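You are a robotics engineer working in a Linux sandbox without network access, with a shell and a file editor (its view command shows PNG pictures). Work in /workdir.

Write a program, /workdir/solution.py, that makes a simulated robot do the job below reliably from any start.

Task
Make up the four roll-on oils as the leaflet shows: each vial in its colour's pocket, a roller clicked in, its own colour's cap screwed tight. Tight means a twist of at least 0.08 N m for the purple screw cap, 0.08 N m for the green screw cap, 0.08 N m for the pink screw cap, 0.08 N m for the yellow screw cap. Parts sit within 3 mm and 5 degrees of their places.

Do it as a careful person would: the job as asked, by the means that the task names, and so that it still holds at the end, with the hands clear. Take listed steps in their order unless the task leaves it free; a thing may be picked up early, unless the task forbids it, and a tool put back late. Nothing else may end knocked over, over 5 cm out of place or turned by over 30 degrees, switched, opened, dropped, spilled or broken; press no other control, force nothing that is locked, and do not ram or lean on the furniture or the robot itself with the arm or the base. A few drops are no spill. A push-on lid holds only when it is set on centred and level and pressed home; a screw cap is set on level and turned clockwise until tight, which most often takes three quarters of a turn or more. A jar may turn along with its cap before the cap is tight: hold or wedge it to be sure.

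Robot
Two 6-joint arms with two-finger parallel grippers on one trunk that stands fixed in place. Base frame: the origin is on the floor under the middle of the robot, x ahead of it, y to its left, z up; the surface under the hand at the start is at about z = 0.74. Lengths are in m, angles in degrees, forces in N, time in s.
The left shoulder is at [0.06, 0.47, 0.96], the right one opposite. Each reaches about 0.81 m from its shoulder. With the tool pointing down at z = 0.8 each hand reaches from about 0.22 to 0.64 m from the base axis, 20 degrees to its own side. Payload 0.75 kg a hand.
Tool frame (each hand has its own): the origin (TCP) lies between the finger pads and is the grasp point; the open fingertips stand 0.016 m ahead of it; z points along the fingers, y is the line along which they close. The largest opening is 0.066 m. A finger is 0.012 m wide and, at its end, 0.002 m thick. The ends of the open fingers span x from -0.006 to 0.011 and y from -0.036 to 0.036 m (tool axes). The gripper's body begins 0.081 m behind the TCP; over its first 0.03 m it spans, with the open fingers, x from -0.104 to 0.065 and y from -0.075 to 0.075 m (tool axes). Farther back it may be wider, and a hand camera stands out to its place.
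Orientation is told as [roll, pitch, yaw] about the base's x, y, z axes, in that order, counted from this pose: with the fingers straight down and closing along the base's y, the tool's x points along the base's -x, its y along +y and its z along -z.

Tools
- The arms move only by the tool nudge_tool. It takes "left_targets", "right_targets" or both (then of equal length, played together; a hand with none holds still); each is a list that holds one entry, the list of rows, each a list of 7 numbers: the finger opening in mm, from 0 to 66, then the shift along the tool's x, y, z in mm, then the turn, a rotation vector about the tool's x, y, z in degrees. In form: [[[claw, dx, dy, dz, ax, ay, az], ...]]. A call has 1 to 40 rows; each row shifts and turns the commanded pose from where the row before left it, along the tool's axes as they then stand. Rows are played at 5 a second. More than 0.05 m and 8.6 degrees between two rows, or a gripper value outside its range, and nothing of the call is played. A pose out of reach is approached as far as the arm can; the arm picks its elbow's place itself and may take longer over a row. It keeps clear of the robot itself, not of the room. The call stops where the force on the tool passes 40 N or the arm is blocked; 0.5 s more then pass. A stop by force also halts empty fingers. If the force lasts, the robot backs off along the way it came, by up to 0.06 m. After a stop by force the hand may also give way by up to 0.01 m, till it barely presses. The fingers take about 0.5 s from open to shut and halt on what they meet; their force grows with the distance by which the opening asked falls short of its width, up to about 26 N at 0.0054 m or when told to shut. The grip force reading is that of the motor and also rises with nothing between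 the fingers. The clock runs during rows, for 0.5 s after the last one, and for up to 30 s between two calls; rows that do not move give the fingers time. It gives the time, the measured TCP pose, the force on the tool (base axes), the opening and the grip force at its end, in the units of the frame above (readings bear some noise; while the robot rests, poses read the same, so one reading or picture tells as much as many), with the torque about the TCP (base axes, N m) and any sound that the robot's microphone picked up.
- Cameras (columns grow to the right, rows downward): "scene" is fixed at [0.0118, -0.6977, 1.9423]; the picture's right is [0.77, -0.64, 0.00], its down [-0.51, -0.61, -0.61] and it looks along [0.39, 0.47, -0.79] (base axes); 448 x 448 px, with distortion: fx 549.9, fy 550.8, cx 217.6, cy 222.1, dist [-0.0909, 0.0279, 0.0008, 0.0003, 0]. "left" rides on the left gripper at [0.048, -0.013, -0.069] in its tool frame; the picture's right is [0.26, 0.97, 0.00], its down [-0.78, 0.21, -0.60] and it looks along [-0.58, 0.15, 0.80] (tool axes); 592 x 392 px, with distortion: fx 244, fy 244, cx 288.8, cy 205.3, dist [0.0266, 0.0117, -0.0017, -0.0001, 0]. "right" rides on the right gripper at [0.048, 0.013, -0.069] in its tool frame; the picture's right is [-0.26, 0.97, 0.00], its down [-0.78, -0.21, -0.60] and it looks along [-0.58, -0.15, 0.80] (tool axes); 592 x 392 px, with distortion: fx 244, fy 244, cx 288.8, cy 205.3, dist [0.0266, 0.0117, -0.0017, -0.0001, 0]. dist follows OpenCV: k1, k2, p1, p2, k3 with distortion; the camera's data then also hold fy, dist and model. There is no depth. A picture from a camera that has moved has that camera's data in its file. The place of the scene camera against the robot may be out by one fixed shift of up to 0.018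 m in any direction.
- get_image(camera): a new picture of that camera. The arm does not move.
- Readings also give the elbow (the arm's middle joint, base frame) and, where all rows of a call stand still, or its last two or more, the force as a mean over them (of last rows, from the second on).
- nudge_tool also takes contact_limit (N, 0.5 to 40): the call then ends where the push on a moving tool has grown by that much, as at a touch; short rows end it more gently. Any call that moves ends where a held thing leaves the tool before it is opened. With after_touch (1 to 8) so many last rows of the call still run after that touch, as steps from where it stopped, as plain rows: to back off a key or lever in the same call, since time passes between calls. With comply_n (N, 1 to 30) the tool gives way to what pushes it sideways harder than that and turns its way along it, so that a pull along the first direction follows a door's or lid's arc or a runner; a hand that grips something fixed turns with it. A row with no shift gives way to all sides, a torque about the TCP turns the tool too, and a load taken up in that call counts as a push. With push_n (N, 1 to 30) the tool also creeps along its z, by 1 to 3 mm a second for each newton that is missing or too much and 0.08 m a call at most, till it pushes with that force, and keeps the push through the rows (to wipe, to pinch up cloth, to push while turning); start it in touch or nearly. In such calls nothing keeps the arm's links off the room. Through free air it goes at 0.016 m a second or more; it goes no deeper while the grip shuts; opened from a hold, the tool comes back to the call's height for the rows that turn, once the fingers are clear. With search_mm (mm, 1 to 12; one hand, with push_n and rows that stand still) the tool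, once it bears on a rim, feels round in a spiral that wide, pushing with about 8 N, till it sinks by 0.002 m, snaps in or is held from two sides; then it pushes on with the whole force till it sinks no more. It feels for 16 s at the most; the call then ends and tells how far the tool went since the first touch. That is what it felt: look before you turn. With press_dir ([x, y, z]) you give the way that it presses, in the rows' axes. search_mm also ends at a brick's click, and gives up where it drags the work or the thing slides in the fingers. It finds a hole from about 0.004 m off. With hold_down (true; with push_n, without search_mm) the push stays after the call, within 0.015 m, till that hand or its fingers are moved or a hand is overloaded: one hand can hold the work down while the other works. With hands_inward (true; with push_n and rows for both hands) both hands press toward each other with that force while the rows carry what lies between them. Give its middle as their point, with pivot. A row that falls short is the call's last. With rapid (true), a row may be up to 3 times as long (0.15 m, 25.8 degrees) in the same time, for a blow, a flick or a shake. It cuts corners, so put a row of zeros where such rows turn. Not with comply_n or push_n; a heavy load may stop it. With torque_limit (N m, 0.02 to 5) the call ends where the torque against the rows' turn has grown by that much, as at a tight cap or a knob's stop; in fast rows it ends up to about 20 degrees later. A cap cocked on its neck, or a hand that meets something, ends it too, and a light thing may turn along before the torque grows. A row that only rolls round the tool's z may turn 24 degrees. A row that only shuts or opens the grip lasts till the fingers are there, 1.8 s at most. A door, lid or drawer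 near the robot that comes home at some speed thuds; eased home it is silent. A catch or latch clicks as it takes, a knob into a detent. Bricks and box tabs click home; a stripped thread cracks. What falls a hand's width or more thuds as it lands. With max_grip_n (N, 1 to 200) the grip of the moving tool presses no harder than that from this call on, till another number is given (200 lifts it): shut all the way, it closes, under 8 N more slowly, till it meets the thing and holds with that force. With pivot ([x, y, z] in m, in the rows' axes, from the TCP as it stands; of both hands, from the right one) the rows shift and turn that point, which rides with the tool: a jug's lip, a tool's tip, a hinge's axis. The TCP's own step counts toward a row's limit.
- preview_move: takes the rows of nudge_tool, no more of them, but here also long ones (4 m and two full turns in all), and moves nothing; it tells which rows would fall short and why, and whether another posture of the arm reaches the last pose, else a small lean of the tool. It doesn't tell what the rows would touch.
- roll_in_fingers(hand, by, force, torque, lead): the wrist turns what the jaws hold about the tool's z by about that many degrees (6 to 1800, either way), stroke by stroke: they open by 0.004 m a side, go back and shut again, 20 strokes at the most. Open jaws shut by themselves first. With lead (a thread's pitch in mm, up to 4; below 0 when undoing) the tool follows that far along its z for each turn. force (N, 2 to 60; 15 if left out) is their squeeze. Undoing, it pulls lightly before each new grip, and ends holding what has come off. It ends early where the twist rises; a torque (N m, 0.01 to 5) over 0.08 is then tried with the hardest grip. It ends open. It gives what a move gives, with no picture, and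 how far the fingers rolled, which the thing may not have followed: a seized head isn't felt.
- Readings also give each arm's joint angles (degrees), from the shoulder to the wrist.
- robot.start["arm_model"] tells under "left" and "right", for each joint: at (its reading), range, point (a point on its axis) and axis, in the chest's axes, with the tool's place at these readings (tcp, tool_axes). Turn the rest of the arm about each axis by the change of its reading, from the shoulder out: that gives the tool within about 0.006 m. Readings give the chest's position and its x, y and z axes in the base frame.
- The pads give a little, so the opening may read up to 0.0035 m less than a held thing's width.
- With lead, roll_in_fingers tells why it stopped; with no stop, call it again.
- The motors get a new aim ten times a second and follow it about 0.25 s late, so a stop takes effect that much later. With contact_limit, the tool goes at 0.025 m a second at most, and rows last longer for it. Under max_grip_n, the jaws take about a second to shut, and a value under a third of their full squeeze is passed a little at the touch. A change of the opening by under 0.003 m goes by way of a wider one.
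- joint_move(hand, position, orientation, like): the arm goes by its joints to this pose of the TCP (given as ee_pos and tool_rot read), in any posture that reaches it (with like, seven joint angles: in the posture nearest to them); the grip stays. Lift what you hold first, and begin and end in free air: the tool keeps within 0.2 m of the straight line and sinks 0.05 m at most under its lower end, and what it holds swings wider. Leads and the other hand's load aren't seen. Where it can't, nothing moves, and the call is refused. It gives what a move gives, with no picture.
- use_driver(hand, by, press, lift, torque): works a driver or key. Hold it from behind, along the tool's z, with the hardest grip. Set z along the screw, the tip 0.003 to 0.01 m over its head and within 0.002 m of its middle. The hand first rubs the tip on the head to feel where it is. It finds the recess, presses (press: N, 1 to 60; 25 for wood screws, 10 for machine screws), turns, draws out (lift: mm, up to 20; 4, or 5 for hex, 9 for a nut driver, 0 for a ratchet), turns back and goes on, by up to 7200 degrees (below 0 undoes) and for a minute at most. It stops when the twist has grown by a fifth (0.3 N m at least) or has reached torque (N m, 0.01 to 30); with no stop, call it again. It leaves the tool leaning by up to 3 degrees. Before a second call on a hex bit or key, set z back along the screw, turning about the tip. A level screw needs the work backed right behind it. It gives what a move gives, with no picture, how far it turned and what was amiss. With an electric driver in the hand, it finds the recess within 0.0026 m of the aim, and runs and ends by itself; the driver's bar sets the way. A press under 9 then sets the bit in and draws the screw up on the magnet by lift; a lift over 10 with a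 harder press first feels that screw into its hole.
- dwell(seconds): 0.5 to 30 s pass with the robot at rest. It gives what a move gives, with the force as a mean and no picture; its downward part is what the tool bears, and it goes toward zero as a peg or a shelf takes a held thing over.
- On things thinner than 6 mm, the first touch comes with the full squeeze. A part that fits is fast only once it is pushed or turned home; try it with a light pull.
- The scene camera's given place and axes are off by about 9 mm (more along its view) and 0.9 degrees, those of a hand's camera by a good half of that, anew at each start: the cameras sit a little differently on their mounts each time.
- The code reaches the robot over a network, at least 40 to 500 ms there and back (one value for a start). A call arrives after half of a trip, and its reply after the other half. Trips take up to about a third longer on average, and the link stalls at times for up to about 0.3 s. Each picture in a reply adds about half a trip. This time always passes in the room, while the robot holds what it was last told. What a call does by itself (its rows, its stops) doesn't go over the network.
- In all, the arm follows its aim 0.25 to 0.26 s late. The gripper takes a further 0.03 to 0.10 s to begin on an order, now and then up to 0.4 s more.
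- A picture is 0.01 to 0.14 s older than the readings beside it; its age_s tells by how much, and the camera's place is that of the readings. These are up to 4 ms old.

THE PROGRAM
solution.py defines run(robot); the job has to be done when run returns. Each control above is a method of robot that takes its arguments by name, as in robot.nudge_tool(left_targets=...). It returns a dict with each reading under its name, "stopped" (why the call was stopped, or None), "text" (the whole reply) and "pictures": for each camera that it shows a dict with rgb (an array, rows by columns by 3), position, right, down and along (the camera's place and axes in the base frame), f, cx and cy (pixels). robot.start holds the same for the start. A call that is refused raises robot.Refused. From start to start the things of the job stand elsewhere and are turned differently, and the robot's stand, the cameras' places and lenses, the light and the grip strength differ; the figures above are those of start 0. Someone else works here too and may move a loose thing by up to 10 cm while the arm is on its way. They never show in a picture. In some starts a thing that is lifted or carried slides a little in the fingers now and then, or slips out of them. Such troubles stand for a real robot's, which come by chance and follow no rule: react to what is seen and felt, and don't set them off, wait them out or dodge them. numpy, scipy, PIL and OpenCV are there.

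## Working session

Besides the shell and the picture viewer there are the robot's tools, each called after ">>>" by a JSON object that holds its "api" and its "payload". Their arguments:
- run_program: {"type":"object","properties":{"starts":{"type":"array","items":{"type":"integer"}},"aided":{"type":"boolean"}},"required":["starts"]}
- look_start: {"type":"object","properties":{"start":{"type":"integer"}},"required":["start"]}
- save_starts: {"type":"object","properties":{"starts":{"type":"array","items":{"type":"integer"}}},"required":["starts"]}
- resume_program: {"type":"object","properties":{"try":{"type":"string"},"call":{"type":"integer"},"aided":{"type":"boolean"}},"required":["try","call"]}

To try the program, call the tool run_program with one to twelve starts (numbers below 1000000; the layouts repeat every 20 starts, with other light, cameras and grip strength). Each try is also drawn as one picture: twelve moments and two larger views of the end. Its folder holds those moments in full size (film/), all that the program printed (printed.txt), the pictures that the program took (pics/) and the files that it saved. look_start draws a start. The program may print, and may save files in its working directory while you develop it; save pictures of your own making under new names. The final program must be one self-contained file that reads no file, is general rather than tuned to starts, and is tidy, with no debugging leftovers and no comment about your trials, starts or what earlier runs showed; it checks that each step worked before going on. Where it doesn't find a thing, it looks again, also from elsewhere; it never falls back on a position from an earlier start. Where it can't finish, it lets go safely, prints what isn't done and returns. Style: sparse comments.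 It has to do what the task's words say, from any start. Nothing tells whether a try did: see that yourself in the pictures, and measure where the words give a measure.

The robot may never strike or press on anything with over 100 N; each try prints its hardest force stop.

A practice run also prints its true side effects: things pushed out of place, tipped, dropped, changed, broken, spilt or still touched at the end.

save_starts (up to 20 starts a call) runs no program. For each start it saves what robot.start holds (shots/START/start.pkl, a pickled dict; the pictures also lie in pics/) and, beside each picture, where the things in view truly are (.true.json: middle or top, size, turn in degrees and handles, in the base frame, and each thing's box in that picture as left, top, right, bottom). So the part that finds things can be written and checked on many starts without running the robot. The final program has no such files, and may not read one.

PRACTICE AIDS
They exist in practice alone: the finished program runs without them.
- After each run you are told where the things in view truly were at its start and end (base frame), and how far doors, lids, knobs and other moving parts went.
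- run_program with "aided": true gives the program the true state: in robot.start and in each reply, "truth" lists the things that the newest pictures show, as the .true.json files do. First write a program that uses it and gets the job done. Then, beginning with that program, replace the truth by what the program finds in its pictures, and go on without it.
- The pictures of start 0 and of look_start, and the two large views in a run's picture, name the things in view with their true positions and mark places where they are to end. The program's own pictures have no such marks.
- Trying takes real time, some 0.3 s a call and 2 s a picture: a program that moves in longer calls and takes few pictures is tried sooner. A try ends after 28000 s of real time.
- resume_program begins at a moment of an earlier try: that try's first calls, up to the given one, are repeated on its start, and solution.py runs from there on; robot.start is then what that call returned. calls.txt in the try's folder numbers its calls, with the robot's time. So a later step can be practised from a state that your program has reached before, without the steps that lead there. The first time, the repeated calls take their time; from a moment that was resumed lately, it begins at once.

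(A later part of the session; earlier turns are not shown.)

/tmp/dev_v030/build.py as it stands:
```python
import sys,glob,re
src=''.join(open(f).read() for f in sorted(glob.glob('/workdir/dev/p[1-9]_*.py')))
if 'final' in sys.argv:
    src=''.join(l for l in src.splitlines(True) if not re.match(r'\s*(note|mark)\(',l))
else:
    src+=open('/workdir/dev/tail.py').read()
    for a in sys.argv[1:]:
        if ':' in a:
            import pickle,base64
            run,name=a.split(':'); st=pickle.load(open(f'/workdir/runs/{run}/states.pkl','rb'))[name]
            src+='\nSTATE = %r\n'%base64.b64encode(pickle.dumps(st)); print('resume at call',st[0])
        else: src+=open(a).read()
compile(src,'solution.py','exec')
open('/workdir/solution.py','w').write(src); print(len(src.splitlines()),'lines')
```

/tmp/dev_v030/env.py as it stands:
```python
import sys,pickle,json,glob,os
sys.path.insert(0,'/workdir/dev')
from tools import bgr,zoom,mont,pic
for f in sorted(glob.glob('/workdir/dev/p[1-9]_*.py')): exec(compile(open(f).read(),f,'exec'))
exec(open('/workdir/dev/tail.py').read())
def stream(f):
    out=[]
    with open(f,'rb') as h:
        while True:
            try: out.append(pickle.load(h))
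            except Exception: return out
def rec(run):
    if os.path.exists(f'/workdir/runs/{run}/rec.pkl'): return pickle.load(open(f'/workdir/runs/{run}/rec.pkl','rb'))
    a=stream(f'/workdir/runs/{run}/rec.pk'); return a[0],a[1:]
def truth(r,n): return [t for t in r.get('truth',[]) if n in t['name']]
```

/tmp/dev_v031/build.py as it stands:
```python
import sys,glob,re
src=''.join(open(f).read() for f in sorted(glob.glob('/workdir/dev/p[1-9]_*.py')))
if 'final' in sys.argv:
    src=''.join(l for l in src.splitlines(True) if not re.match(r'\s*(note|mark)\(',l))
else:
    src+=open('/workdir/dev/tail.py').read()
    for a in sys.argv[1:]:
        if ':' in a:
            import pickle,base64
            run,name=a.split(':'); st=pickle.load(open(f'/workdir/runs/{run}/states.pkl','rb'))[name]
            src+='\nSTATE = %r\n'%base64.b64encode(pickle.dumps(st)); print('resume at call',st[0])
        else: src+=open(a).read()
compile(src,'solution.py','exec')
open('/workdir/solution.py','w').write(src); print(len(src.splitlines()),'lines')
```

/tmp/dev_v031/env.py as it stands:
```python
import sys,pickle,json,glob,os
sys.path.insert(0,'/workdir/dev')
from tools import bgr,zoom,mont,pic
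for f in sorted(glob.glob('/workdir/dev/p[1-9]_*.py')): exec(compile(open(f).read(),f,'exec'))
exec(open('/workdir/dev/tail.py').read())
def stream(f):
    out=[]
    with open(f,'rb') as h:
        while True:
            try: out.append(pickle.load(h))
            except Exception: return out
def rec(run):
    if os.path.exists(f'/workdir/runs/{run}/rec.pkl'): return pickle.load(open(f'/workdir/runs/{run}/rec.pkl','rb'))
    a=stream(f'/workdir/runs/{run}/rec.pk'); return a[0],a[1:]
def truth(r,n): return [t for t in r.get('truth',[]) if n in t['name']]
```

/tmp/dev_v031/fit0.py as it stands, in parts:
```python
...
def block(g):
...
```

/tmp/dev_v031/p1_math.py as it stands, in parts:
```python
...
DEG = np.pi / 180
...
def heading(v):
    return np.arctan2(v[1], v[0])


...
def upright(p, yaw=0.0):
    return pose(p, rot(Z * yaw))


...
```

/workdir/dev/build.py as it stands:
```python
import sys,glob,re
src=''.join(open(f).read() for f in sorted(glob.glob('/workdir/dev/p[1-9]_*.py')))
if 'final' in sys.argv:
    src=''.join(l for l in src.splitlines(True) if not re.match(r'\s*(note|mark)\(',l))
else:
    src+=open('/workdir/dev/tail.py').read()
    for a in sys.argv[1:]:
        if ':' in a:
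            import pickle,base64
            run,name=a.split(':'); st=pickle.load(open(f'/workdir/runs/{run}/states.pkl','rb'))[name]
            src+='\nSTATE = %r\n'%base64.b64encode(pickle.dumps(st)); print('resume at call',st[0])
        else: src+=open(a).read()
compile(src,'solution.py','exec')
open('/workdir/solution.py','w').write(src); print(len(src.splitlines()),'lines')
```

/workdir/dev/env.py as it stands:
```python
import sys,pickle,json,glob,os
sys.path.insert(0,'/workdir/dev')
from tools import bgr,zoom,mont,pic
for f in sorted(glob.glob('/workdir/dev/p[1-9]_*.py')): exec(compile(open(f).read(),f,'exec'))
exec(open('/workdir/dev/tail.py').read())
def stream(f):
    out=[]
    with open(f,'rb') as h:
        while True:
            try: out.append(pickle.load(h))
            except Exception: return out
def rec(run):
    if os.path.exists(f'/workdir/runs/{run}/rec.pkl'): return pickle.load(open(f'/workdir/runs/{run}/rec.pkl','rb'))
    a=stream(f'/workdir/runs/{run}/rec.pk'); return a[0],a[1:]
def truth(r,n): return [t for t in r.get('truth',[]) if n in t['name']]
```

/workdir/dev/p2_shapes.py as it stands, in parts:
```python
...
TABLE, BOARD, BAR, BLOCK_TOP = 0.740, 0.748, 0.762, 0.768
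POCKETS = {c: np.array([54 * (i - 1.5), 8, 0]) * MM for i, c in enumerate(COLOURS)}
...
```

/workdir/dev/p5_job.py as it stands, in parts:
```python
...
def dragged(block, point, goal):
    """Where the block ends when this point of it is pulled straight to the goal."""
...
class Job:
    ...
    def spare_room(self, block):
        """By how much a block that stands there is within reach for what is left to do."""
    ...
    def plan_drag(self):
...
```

```bash
cd /workdir/dev; cat > h6.py <<'EOF'
from env import *
S,R=rec('032_start56')
class D: start=S
j=Job(D); rng=np.random.default_rng(1)
for k in range(26):
    j.block=upright([rng.uniform(.5,.68),rng.uniform(-.2,.08),BLOCK_TOP],rng.uniform(-118,-60)*DEG); s='%s %.0f:'%(j.block[:2,3],heading(j.block[:3,0])/DEG)
    for _ in range(5):
        spare=j.spare_room(j.block)
        if spare>.035: break
        b,c,g=j.plan_drag()
        if b<spare+.01: break
        j.block=dragged(j.block,POCKETS[c],g); s+=' %s%s %.3f'%(c,g[:2],b)
    print(s,'| end',j.block[:2,3],round(heading(j.block[:3,0])/DEG),round(j.spare_room(j.block),3))
EOF
time python3 h6.py
```

```text
[0.59 0.07] -110: yellow[ 0.26 -0.13] 0.044 | end [ 0.33 -0.09] -154 0.044
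[ 0.67 -0.11] -93: pink[ 0.31 -0.1 ] 0.038 | end [ 0.33 -0.08] -146 0.038
[ 0.65 -0.09] -86: pink[ 0.31 -0.1 ] 0.026 | end [ 0.32 -0.08] -137 0.026
[0.5  0.01] -87: yellow[ 0.27 -0.13] 0.033 | end [ 0.33 -0.07] -143 0.033
[0.56 0.02] -100: yellow[ 0.26 -0.13] 0.044 | end [ 0.33 -0.09] -154 0.044
[ 0.58 -0.16] -95: pink[ 0.31 -0.1 ] 0.026 | end [ 0.32 -0.08] -137 0.026
[ 0.54 -0.13] -74: yellow[ 0.26 -0.13] 0.043 | end [ 0.33 -0.09] -155 0.043
[ 0.55 -0.06] -61: yellow[ 0.27 -0.13] 0.033 | end [ 0.33 -0.08] -144 0.033
[0.67 0.  ] -87: | end [0.67 0.  ] -87 -0.24
[ 0.55 -0.16] -62: yellow[ 0.27 -0.13] 0.035 | end [ 0.33 -0.08] -146 0.035
[ 0.59 -0.17] -82: pink[ 0.3  -0.08] 0.021 | end [ 0.31 -0.05] -124 0.021
[ 0.64 -0.03] -65: | end [ 0.64 -0.03] -65 -0.22
[ 0.51 -0.05] -91: yellow[ 0.26 -0.12] 0.040 | end [ 0.33 -0.08] -153 0.04
[ 0.51 -0.02] -69: yellow[ 0.27 -0.13] 0.030 | end [ 0.33 -0.07] -139 0.03
[ 0.61 -0.13] -69: yellow[ 0.27 -0.1 ] 0.033 | end [ 0.35 -0.07] -164 0.033
[ 0.59 -0.06] -74: yellow[ 0.26 -0.11] 0.041 | end [ 0.33 -0.07] -160 0.041
[0.53 0.03] -78: yellow[ 0.27 -0.13] 0.032 | end [ 0.33 -0.07] -143 0.032
[ 0.64 -0.15] -71: yellow[ 0.27 -0.08] 0.019 purple[ 0.41 -0.05] 0.040 | end [ 0.33 -0.06] -170 0.04
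[ 0.53 -0.18] -68: yellow[ 0.26 -0.13] 0.044 | end [ 0.33 -0.08] -152 0.044
[0.66 0.05] -91: | end [0.66 0.05] -91 -0.259
[ 0.55 -0.2 ] -81: yellow[ 0.27 -0.08] 0.027 purple[ 0.41 -0.05] 0.040 | end [ 0.33 -0.06] -169 0.04
[0.63 0.03] -102: yellow[ 0.26 -0.11] 0.036 | end [ 0.33 -0.08] -162 0.036
[ 0.54 -0.02] -71: yellow[ 0.27 -0.13] 0.034 | end [ 0.33 -0.08] -145 0.034
[ 0.67 -0.16] -90: pink[ 0.31 -0.1 ] 0.037 | end [ 0.33 -0.08] -145 0.037
[ 0.66 -0.08] -84: pink[ 0.31 -0.09] 0.026 | end [ 0.32 -0.07] -136 0.026
[ 0.5  -0.01] -65: yellow[ 0.27 -0.13] 0.028 | end [ 0.32 -0.07] -135 0.028
real	1m29.275s
user	1m28.878s
sys	0m0.164s
```

```bash
cd /workdir; rm -rf /tmp/dev_v033; cp -r dev /tmp/dev_v033; python3 dev/build.py
```

```text
1471 lines
```

>>> {"api": "run_program", "payload": {"starts": [52,56,58,43,45,48], "aided": true}}

```text
start 52: the program ran to its end; ended at 1319 s after 761 calls; force stops 0; side effects: none; picture: runs/033_start52/film.png
truly, at the start (base frame, m): slate filling block middle [0.559, -0.044, 0.754], turned -107.0 degrees; lavender oil vial middle [0.625, 0.207, 0.784], turned -82.0 degrees; mint oil vial middle [0.533, 0.285, 0.784], turned -82.0 degrees; rose oil vial middle [0.612, 0.296, 0.784], turned -82.0 degrees; lemon oil vial middle [0.545, 0.196, 0.784], turned -82.0 degrees; roller ball middle [0.623, -0.315, 0.764], turned -91.0 degrees; purple screw cap middle [0.542, -0.415, 0.763], turned -91.0 degrees; roller ball middle [0.623, -0.365, 0.764], turned -91.0 degrees; green screw cap middle [0.544, -0.311, 0.763], turned -91.0 degrees; roller ball middle [0.622, -0.415, 0.764], turned -91.0 degrees; pink screw cap middle [0.541, -0.467, 0.763], turned -91.0 degrees; roller ball middle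 [0.621, -0.465, 0.764], turned -91.0 degrees; yellow screw cap middle [0.543, -0.363, 0.763], turned -91.0 degrees; roller board middle [0.572, -0.39, 0.751], turned -91.0 degrees
truly, at the end (base frame, m): slate filling block middle [0.331, -0.076, 0.754], turned -140.0 degrees; lavender oil vial middle [0.398, -0.03, 0.788], turned -140.0 degrees; mint oil vial middle [0.356, -0.065, 0.788], turned -141.0 degrees; rose oil vial middle [0.315, -0.1, 0.788], turned -141.0 degrees; lemon oil vial middle [0.274, -0.135, 0.788], turned -141.0 degrees; roller ball middle [0.274, -0.135, 0.827], turned -50.0 degrees; purple screw cap middle [0.398, -0.03, 0.828], turned -43.0 degrees; green screw cap middle [0.356, -0.065, 0.828], turned -46.0 degrees; pink screw cap middle [0.315, -0.1, 0.828], turned -40.0 degrees; yellow screw cap middle [0.274, -0.135, 0.828], turned -46.0 degrees; roller board middle [0.573, -0.389, 0.751], turned -91.0 degrees; oil bottle board middle [0.569, 0.245, 0.744], turned -82.0 degrees
the roller is no longer where it was
the roller is no longer where it was
the roller is no longer where it was
the roller is no longer where it was
the roller is no longer where it was
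the roller is no longer where it was
the roller is no longer where it was
the roller is no longer where it was
the roller is no longer where it was
the cap is no longer where it was

start 56: the program ran to its end; ended at 1218 s after 682 calls; force stops 0; side effects: none; picture: runs/033_start56/film.png
truly, at the start (base frame, m): slate filling block middle [0.59, -0.123, 0.754], turned -87.0 degrees; lavender oil vial middle [0.618, 0.192, 0.784], turned -94.0 degrees; mint oil vial middle [0.545, 0.287, 0.784], turned -94.0 degrees; rose oil vial middle [0.625, 0.282, 0.784], turned -94.0 degrees; lemon oil vial middle [0.539, 0.198, 0.784], turned -94.0 degrees; roller ball middle [0.617, -0.311, 0.764], turned -90.0 degrees; purple screw cap middle [0.538, -0.412, 0.763], turned -90.0 degrees; roller ball middle [0.617, -0.361, 0.764], turned -90.0 degrees; green screw cap middle [0.537, -0.308, 0.763], turned -90.0 degrees; roller ball middle [0.618, -0.411, 0.764], turned -90.0 degrees; pink screw cap middle [0.538, -0.464, 0.763], turned -90.0 degrees; roller ball middle [0.618, -0.461, 0.764], turned -90.0 degrees; yellow screw cap middle [0.537, -0.36, 0.763], turned -90.0 degrees; roller board middle [0.568, -0.386, 0.751], turned -90.0 degrees
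truly, at the end (base frame, m): slate filling block middle [0.338, -0.097, 0.754], turned -158.0 degrees; lavender oil vial middle [0.417, -0.074, 0.788], turned -159.0 degrees; mint oil vial middle [0.366, -0.095, 0.788], turned -160.0 degrees; rose oil vial middle [0.316, -0.115, 0.788], turned -159.0 degrees; lemon oil vial middle [0.266, -0.135, 0.788], turned -159.0 degrees; roller ball middle [0.266, -0.135, 0.827], turned -49.0 degrees; purple screw cap middle [0.417, -0.074, 0.828], turned -51.0 degrees; roller ball middle [0.316, -0.115, 0.827], turned -50.0 degrees; green screw cap middle [0.366, -0.095, 0.828], turned -60.0 degrees; roller ball middle [0.366, -0.095, 0.827], turned -47.0 degrees; pink screw cap middle [0.316, -0.115, 0.828], turned -58.0 degrees; roller ball middle [0.417, -0.074, 0.827], turned -44.0 degrees; yellow screw cap middle [0.266, -0.135, 0.828], turned -47.0 degrees; roller board middle [0.569, -0.386, 0.751], turned -90.0 degrees; oil bottle board middle [0.572, 0.24, 0.744], turned -94.0 degrees
the roller is no longer where it was
the cap is no longer where it was

start 58: the program ran to its end; ended at 1195 s after 630 calls; force stops 0; side effects: none; picture: runs/033_start58/film.png
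truly, at the start (base frame, m): slate filling block middle [0.575, -0.081, 0.754], turned -90.0 degrees; lavender oil vial middle [0.614, 0.196, 0.784], turned -87.0 degrees; mint oil vial middle [0.53, 0.282, 0.784], turned -87.0 degrees; rose oil vial middle [0.61, 0.286, 0.784], turned -87.0 degrees; lemon oil vial middle [0.534, 0.193, 0.784], turned -87.0 degrees; roller ball middle [0.6, -0.313, 0.764], turned -87.0 degrees; purple screw cap middle [0.526, -0.419, 0.763], turned -87.0 degrees; roller ball middle [0.603, -0.363, 0.764], turned -87.0 degrees; green screw cap middle [0.52, -0.315, 0.763], turned -87.0 degrees; roller ball middle [0.606, -0.413, 0.764], turned -87.0 degrees; pink screw cap middle [0.529, -0.471, 0.763], turned -87.0 degrees; roller ball middle [0.609, -0.463, 0.764], turned -87.0 degrees; yellow screw cap middle [0.523, -0.367, 0.763], turned -87.0 degrees; roller board middle [0.555, -0.391, 0.751], turned -87.0 degrees
truly, at the end (base frame, m): slate filling block middle [0.329, -0.062, 0.754], turned -167.0 degrees; lavender oil vial middle [0.409, -0.052, 0.788], turned -168.0 degrees; mint oil vial middle [0.357, -0.064, 0.788], turned -169.0 degrees; rose oil vial middle [0.304, -0.076, 0.788], turned -168.0 degrees; lemon oil vial middle [0.251, -0.088, 0.788], turned -167.0 degrees; roller ball middle [0.251, -0.088, 0.827], turned -37.0 degrees; purple screw cap middle [0.409, -0.052, 0.828], turned -36.0 degrees; roller ball middle [0.304, -0.076, 0.827], turned -40.0 degrees; green screw cap middle [0.357, -0.064, 0.828], turned -50.0 degrees; roller ball middle [0.409, -0.052, 0.827], turned -43.0 degrees; pink screw cap middle [0.304, -0.076, 0.828], turned -22.0 degrees; roller ball middle [0.357, -0.064, 0.827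], turned -36.0 degrees; yellow screw cap middle [0.251, -0.088, 0.828], turned -37.0 degrees; roller board middle [0.559, -0.39, 0.751], turned -86.0 degrees; oil bottle board middle [0.562, 0.239, 0.744], turned -87.0 degrees

start 43: the program ran to its end; ended at 1156 s after 632 calls; force stops 0; side effects: none; picture: runs/033_start43/film.png
truly, at the start (base frame, m): slate filling block middle [0.585, -0.022, 0.754], turned -86.0 degrees; lavender oil vial middle [0.624, 0.198, 0.784], turned -92.0 degrees; mint oil vial middle [0.548, 0.291, 0.784], turned -92.0 degrees; rose oil vial middle [0.628, 0.288, 0.784], turned -92.0 degrees; lemon oil vial middle [0.544, 0.201, 0.784], turned -92.0 degrees; roller ball middle [0.608, -0.314, 0.764], turned -90.0 degrees; purple screw cap middle [0.528, -0.414, 0.763], turned -90.0 degrees; roller ball middle [0.608, -0.364, 0.764], turned -90.0 degrees; green screw cap middle [0.528, -0.31, 0.763], turned -90.0 degrees; roller ball middle [0.608, -0.414, 0.764], turned -90.0 degrees; pink screw cap middle [0.528, -0.466, 0.763], turned -90.0 degrees; roller ball middle [0.608, -0.464, 0.764], turned -90.0 degrees; yellow screw cap middle [0.528, -0.362, 0.763], turned -90.0 degrees; roller board middle [0.558, -0.389, 0.751], turned -90.0 degrees; oil bottle board middle [0.576, 0.245, 0.744], turned -92.0 degrees
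truly, at the end (base frame, m): slate filling block middle [0.327, -0.085, 0.754], turned -151.0 degrees; lavender oil vial middle [0.402, -0.053, 0.788], turned -151.0 degrees; mint oil vial middle [0.355, -0.079, 0.788], turned -152.0 degrees; rose oil vial middle [0.307, -0.105, 0.788], turned -151.0 degrees; lemon oil vial middle [0.26, -0.132, 0.788], turned -151.0 degrees; roller ball middle [0.26, -0.132, 0.827], turned -47.0 degrees; purple screw cap middle [0.402, -0.053, 0.828], turned -50.0 degrees; roller ball middle [0.355, -0.079, 0.827], turned -51.0 degrees; green screw cap middle [0.355, -0.079, 0.828], turned -58.0 degrees; roller ball middle [0.307, -0.105, 0.827], turned -41.0 degrees; pink screw cap middle [0.307, -0.105, 0.828], turned -30.0 degrees; roller ball middle [0.402, -0.053, 0.827], turned -43.0 degrees; yellow screw cap middle [0.26, -0.132, 0.828], turned -45.0 degrees; roller board middle [0.558, -0.388, 0.751], turned -90.0 degrees; oil bottle board middle [0.576, 0.245, 0.744], turned -92.0 degrees
the roller is no longer where it was

start 45: the program ran to its end; ended at 1488 s after 630 calls; force stops 0; side effects: none; picture: runs/033_start45/film.png
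truly, at the start (base frame, m): slate filling block middle [0.544, -0.045, 0.754], turned -67.0 degrees; lavender oil vial middle [0.603, 0.214, 0.784], turned -92.0 degrees; mint oil vial middle [0.527, 0.308, 0.784], turned -92.0 degrees; rose oil vial middle [0.607, 0.304, 0.784], turned -92.0 degrees; lemon oil vial middle [0.523, 0.218, 0.784], turned -92.0 degrees; roller ball middle [0.615, -0.315, 0.764], turned -90.0 degrees; purple screw cap middle [0.535, -0.416, 0.763], turned -90.0 degrees; roller ball middle [0.615, -0.365, 0.764], turned -90.0 degrees; green screw cap middle [0.535, -0.312, 0.763], turned -90.0 degrees; roller ball middle [0.615, -0.415, 0.764], turned -90.0 degrees; pink screw cap middle [0.535, -0.468, 0.763], turned -90.0 degrees; roller ball middle [0.615, -0.465, 0.764], turned -90.0 degrees; yellow screw cap middle [0.535, -0.364, 0.763], turned -90.0 degrees; roller board middle [0.565, -0.39, 0.751], turned -90.0 degrees; oil bottle board middle [0.555, 0.261, 0.744], turned -92.0 degrees
truly, at the end (base frame, m): slate filling block middle [0.332, -0.075, 0.754], turned -143.0 degrees; lavender oil vial middle [0.402, -0.032, 0.788], turned -143.0 degrees; mint oil vial middle [0.359, -0.065, 0.788], turned -143.0 degrees; rose oil vial middle [0.316, -0.097, 0.788], turned -143.0 degrees; lemon oil vial middle [0.272, -0.13, 0.788], turned -143.0 degrees; roller ball middle [0.689, -0.318, 0.751], turned -86.0 degrees; purple screw cap middle [0.538, -0.414, 0.763], turned -90.0 degrees; roller ball middle [0.316, -0.097, 0.827], turned -45.0 degrees; green screw cap middle [0.539, -0.31, 0.763], turned -90.0 degrees; roller ball middle [0.359, -0.065, 0.827], turned -42.0 degrees; pink screw cap middle [0.538, -0.466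, 0.763], turned -90.0 degrees; roller ball middle [0.402, -0.032, 0.827], turned -38.0 degrees; yellow screw cap middle [0.538, -0.362, 0.763], turned -90.0 degrees; oil bottle board middle [0.555, 0.261, 0.744], turned -92.0 degrees; roller board middle [0.568, -0.388, 0.751], turned -90.0 degrees
the block does not stay in one place
the block does not stay in one place
the roller is no longer where it was
the block does not stay in one place
the roller does not sit in the fingers as it should
the block does not stay in one place
the roller does not sit in the fingers as it should
the roller does not sit in the fingers as it should
the roller is no longer where it was
the roller does not sit in the fingers as it should
the roller does not sit in the fingers as it should
the roller does not sit in the fingers as it should
not done: the purple cap is not screwed tight
not done: the green cap is not screwed tight
not done: the pink cap is not screwed tight
not done: the yellow vial has no roller
not done: the yellow cap is not screwed tight

start 48: the program ran to its end; ended at 1322 s after 683 calls; force stops 0; side effects: none; picture: runs/033_start48/film.png
truly, at the start (base frame, m): slate filling block middle [0.572, -0.056, 0.754], turned -82.0 degrees; lavender oil vial middle [0.615, 0.205, 0.784], turned -90.0 degrees; mint oil vial middle [0.535, 0.295, 0.784], turned -90.0 degrees; rose oil vial middle [0.615, 0.295, 0.784], turned -90.0 degrees; lemon oil vial middle [0.535, 0.205, 0.784], turned -90.0 degrees; roller ball middle [0.592, -0.317, 0.764], turned -83.0 degrees; purple screw cap middle [0.524, -0.426, 0.763], turned -83.0 degrees; roller ball middle [0.598, -0.367, 0.764], turned -83.0 degrees; green screw cap middle [0.512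, -0.323, 0.763], turned -83.0 degrees; roller ball middle [0.604, -0.416, 0.764], turned -83.0 degrees; pink screw cap middle [0.53, -0.478, 0.763], turned -83.0 degrees; roller ball middle [0.609, -0.466, 0.764], turned -83.0 degrees; yellow screw cap middle [0.518, -0.375, 0.763], turned -83.0 degrees; roller board middle [0.551, -0.397, 0.751], turned -83.0 degrees; oil bottle board middle [0.565, 0.25, 0.744], turned -90.0 degrees
truly, at the end (base frame, m): slate filling block middle [0.336, -0.084, 0.754], turned -154.0 degrees; lavender oil vial middle [0.412, -0.055, 0.788], turned -154.0 degrees; mint oil vial middle [0.364, -0.079, 0.788], turned -155.0 degrees; rose oil vial middle [0.316, -0.103, 0.788], turned -155.0 degrees; lemon oil vial middle [0.267, -0.127, 0.788], turned -154.0 degrees; roller ball middle [0.267, -0.127, 0.827], turned -66.0 degrees; purple screw cap middle [0.412, -0.055, 0.828], turned -37.0 degrees; roller ball middle [0.412, -0.055, 0.827], turned -45.0 degrees; green screw cap middle [0.364, -0.079, 0.828], turned -51.0 degrees; roller ball middle [0.364, -0.079, 0.827], turned -39.0 degrees; roller ball middle [0.316, -0.103, 0.827], turned -31.0 degrees; yellow screw cap middle [0.267, -0.127, 0.828], turned -49.0 degrees; roller board middle [0.553, -0.398, 0.751], turned -84.0 degrees; oil bottle board middle [0.565, 0.25, 0.744], turned -90.0 degrees
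the roller is no longer where it was
the roller is no longer where it was
the roller is no longer where it was
```

```bash
cd /workdir; ls runs | tail -20; wc -l dev/*.py | tail -40
```

```text
028_start4
030_start41
030_start42
030_start46
030_start47
030_start49
031_start41
031_start46
032_start49
032_start51
032_start52
032_start54
032_start56
032_start58
033_start43
033_start45
033_start48
033_start52
033_start56
033_start58
    25 dev/f2.py
    23 dev/f3.py
    45 dev/fit0.py
    29 dev/g1.py
    14 dev/g2.py
    17 dev/g3.py
    37 dev/g4.py
    11 dev/g5.py
    37 dev/g6.py
    44 dev/g7.py
    28 dev/h1.py
    20 dev/h2.py
    18 dev/h3.py
     9 dev/h4.py
    11 dev/h5.py
    13 dev/h6.py
    31 dev/jumps.py
    31 dev/kin.py
    19 dev/mk.py
    17 dev/mont.py
    26 dev/off.py
   110 dev/p1_math.py
   198 dev/p2_shapes.py
   261 dev/p3_view.py
   269 dev/p4_arm.py
   568 dev/p5_job.py
    30 dev/replay.py
    53 dev/shapefit.py
    65 dev/tail.py
    25 dev/tools.py
    22 dev/views.py
    21 dev/x1.py
    14 dev/x2.py
    18 dev/x3.py
    59 dev/x4.py
     6 dev/x5.py
    68 dev/x6.py
    16 dev/x7.py
    21 dev/x8.py
  3243 total
```

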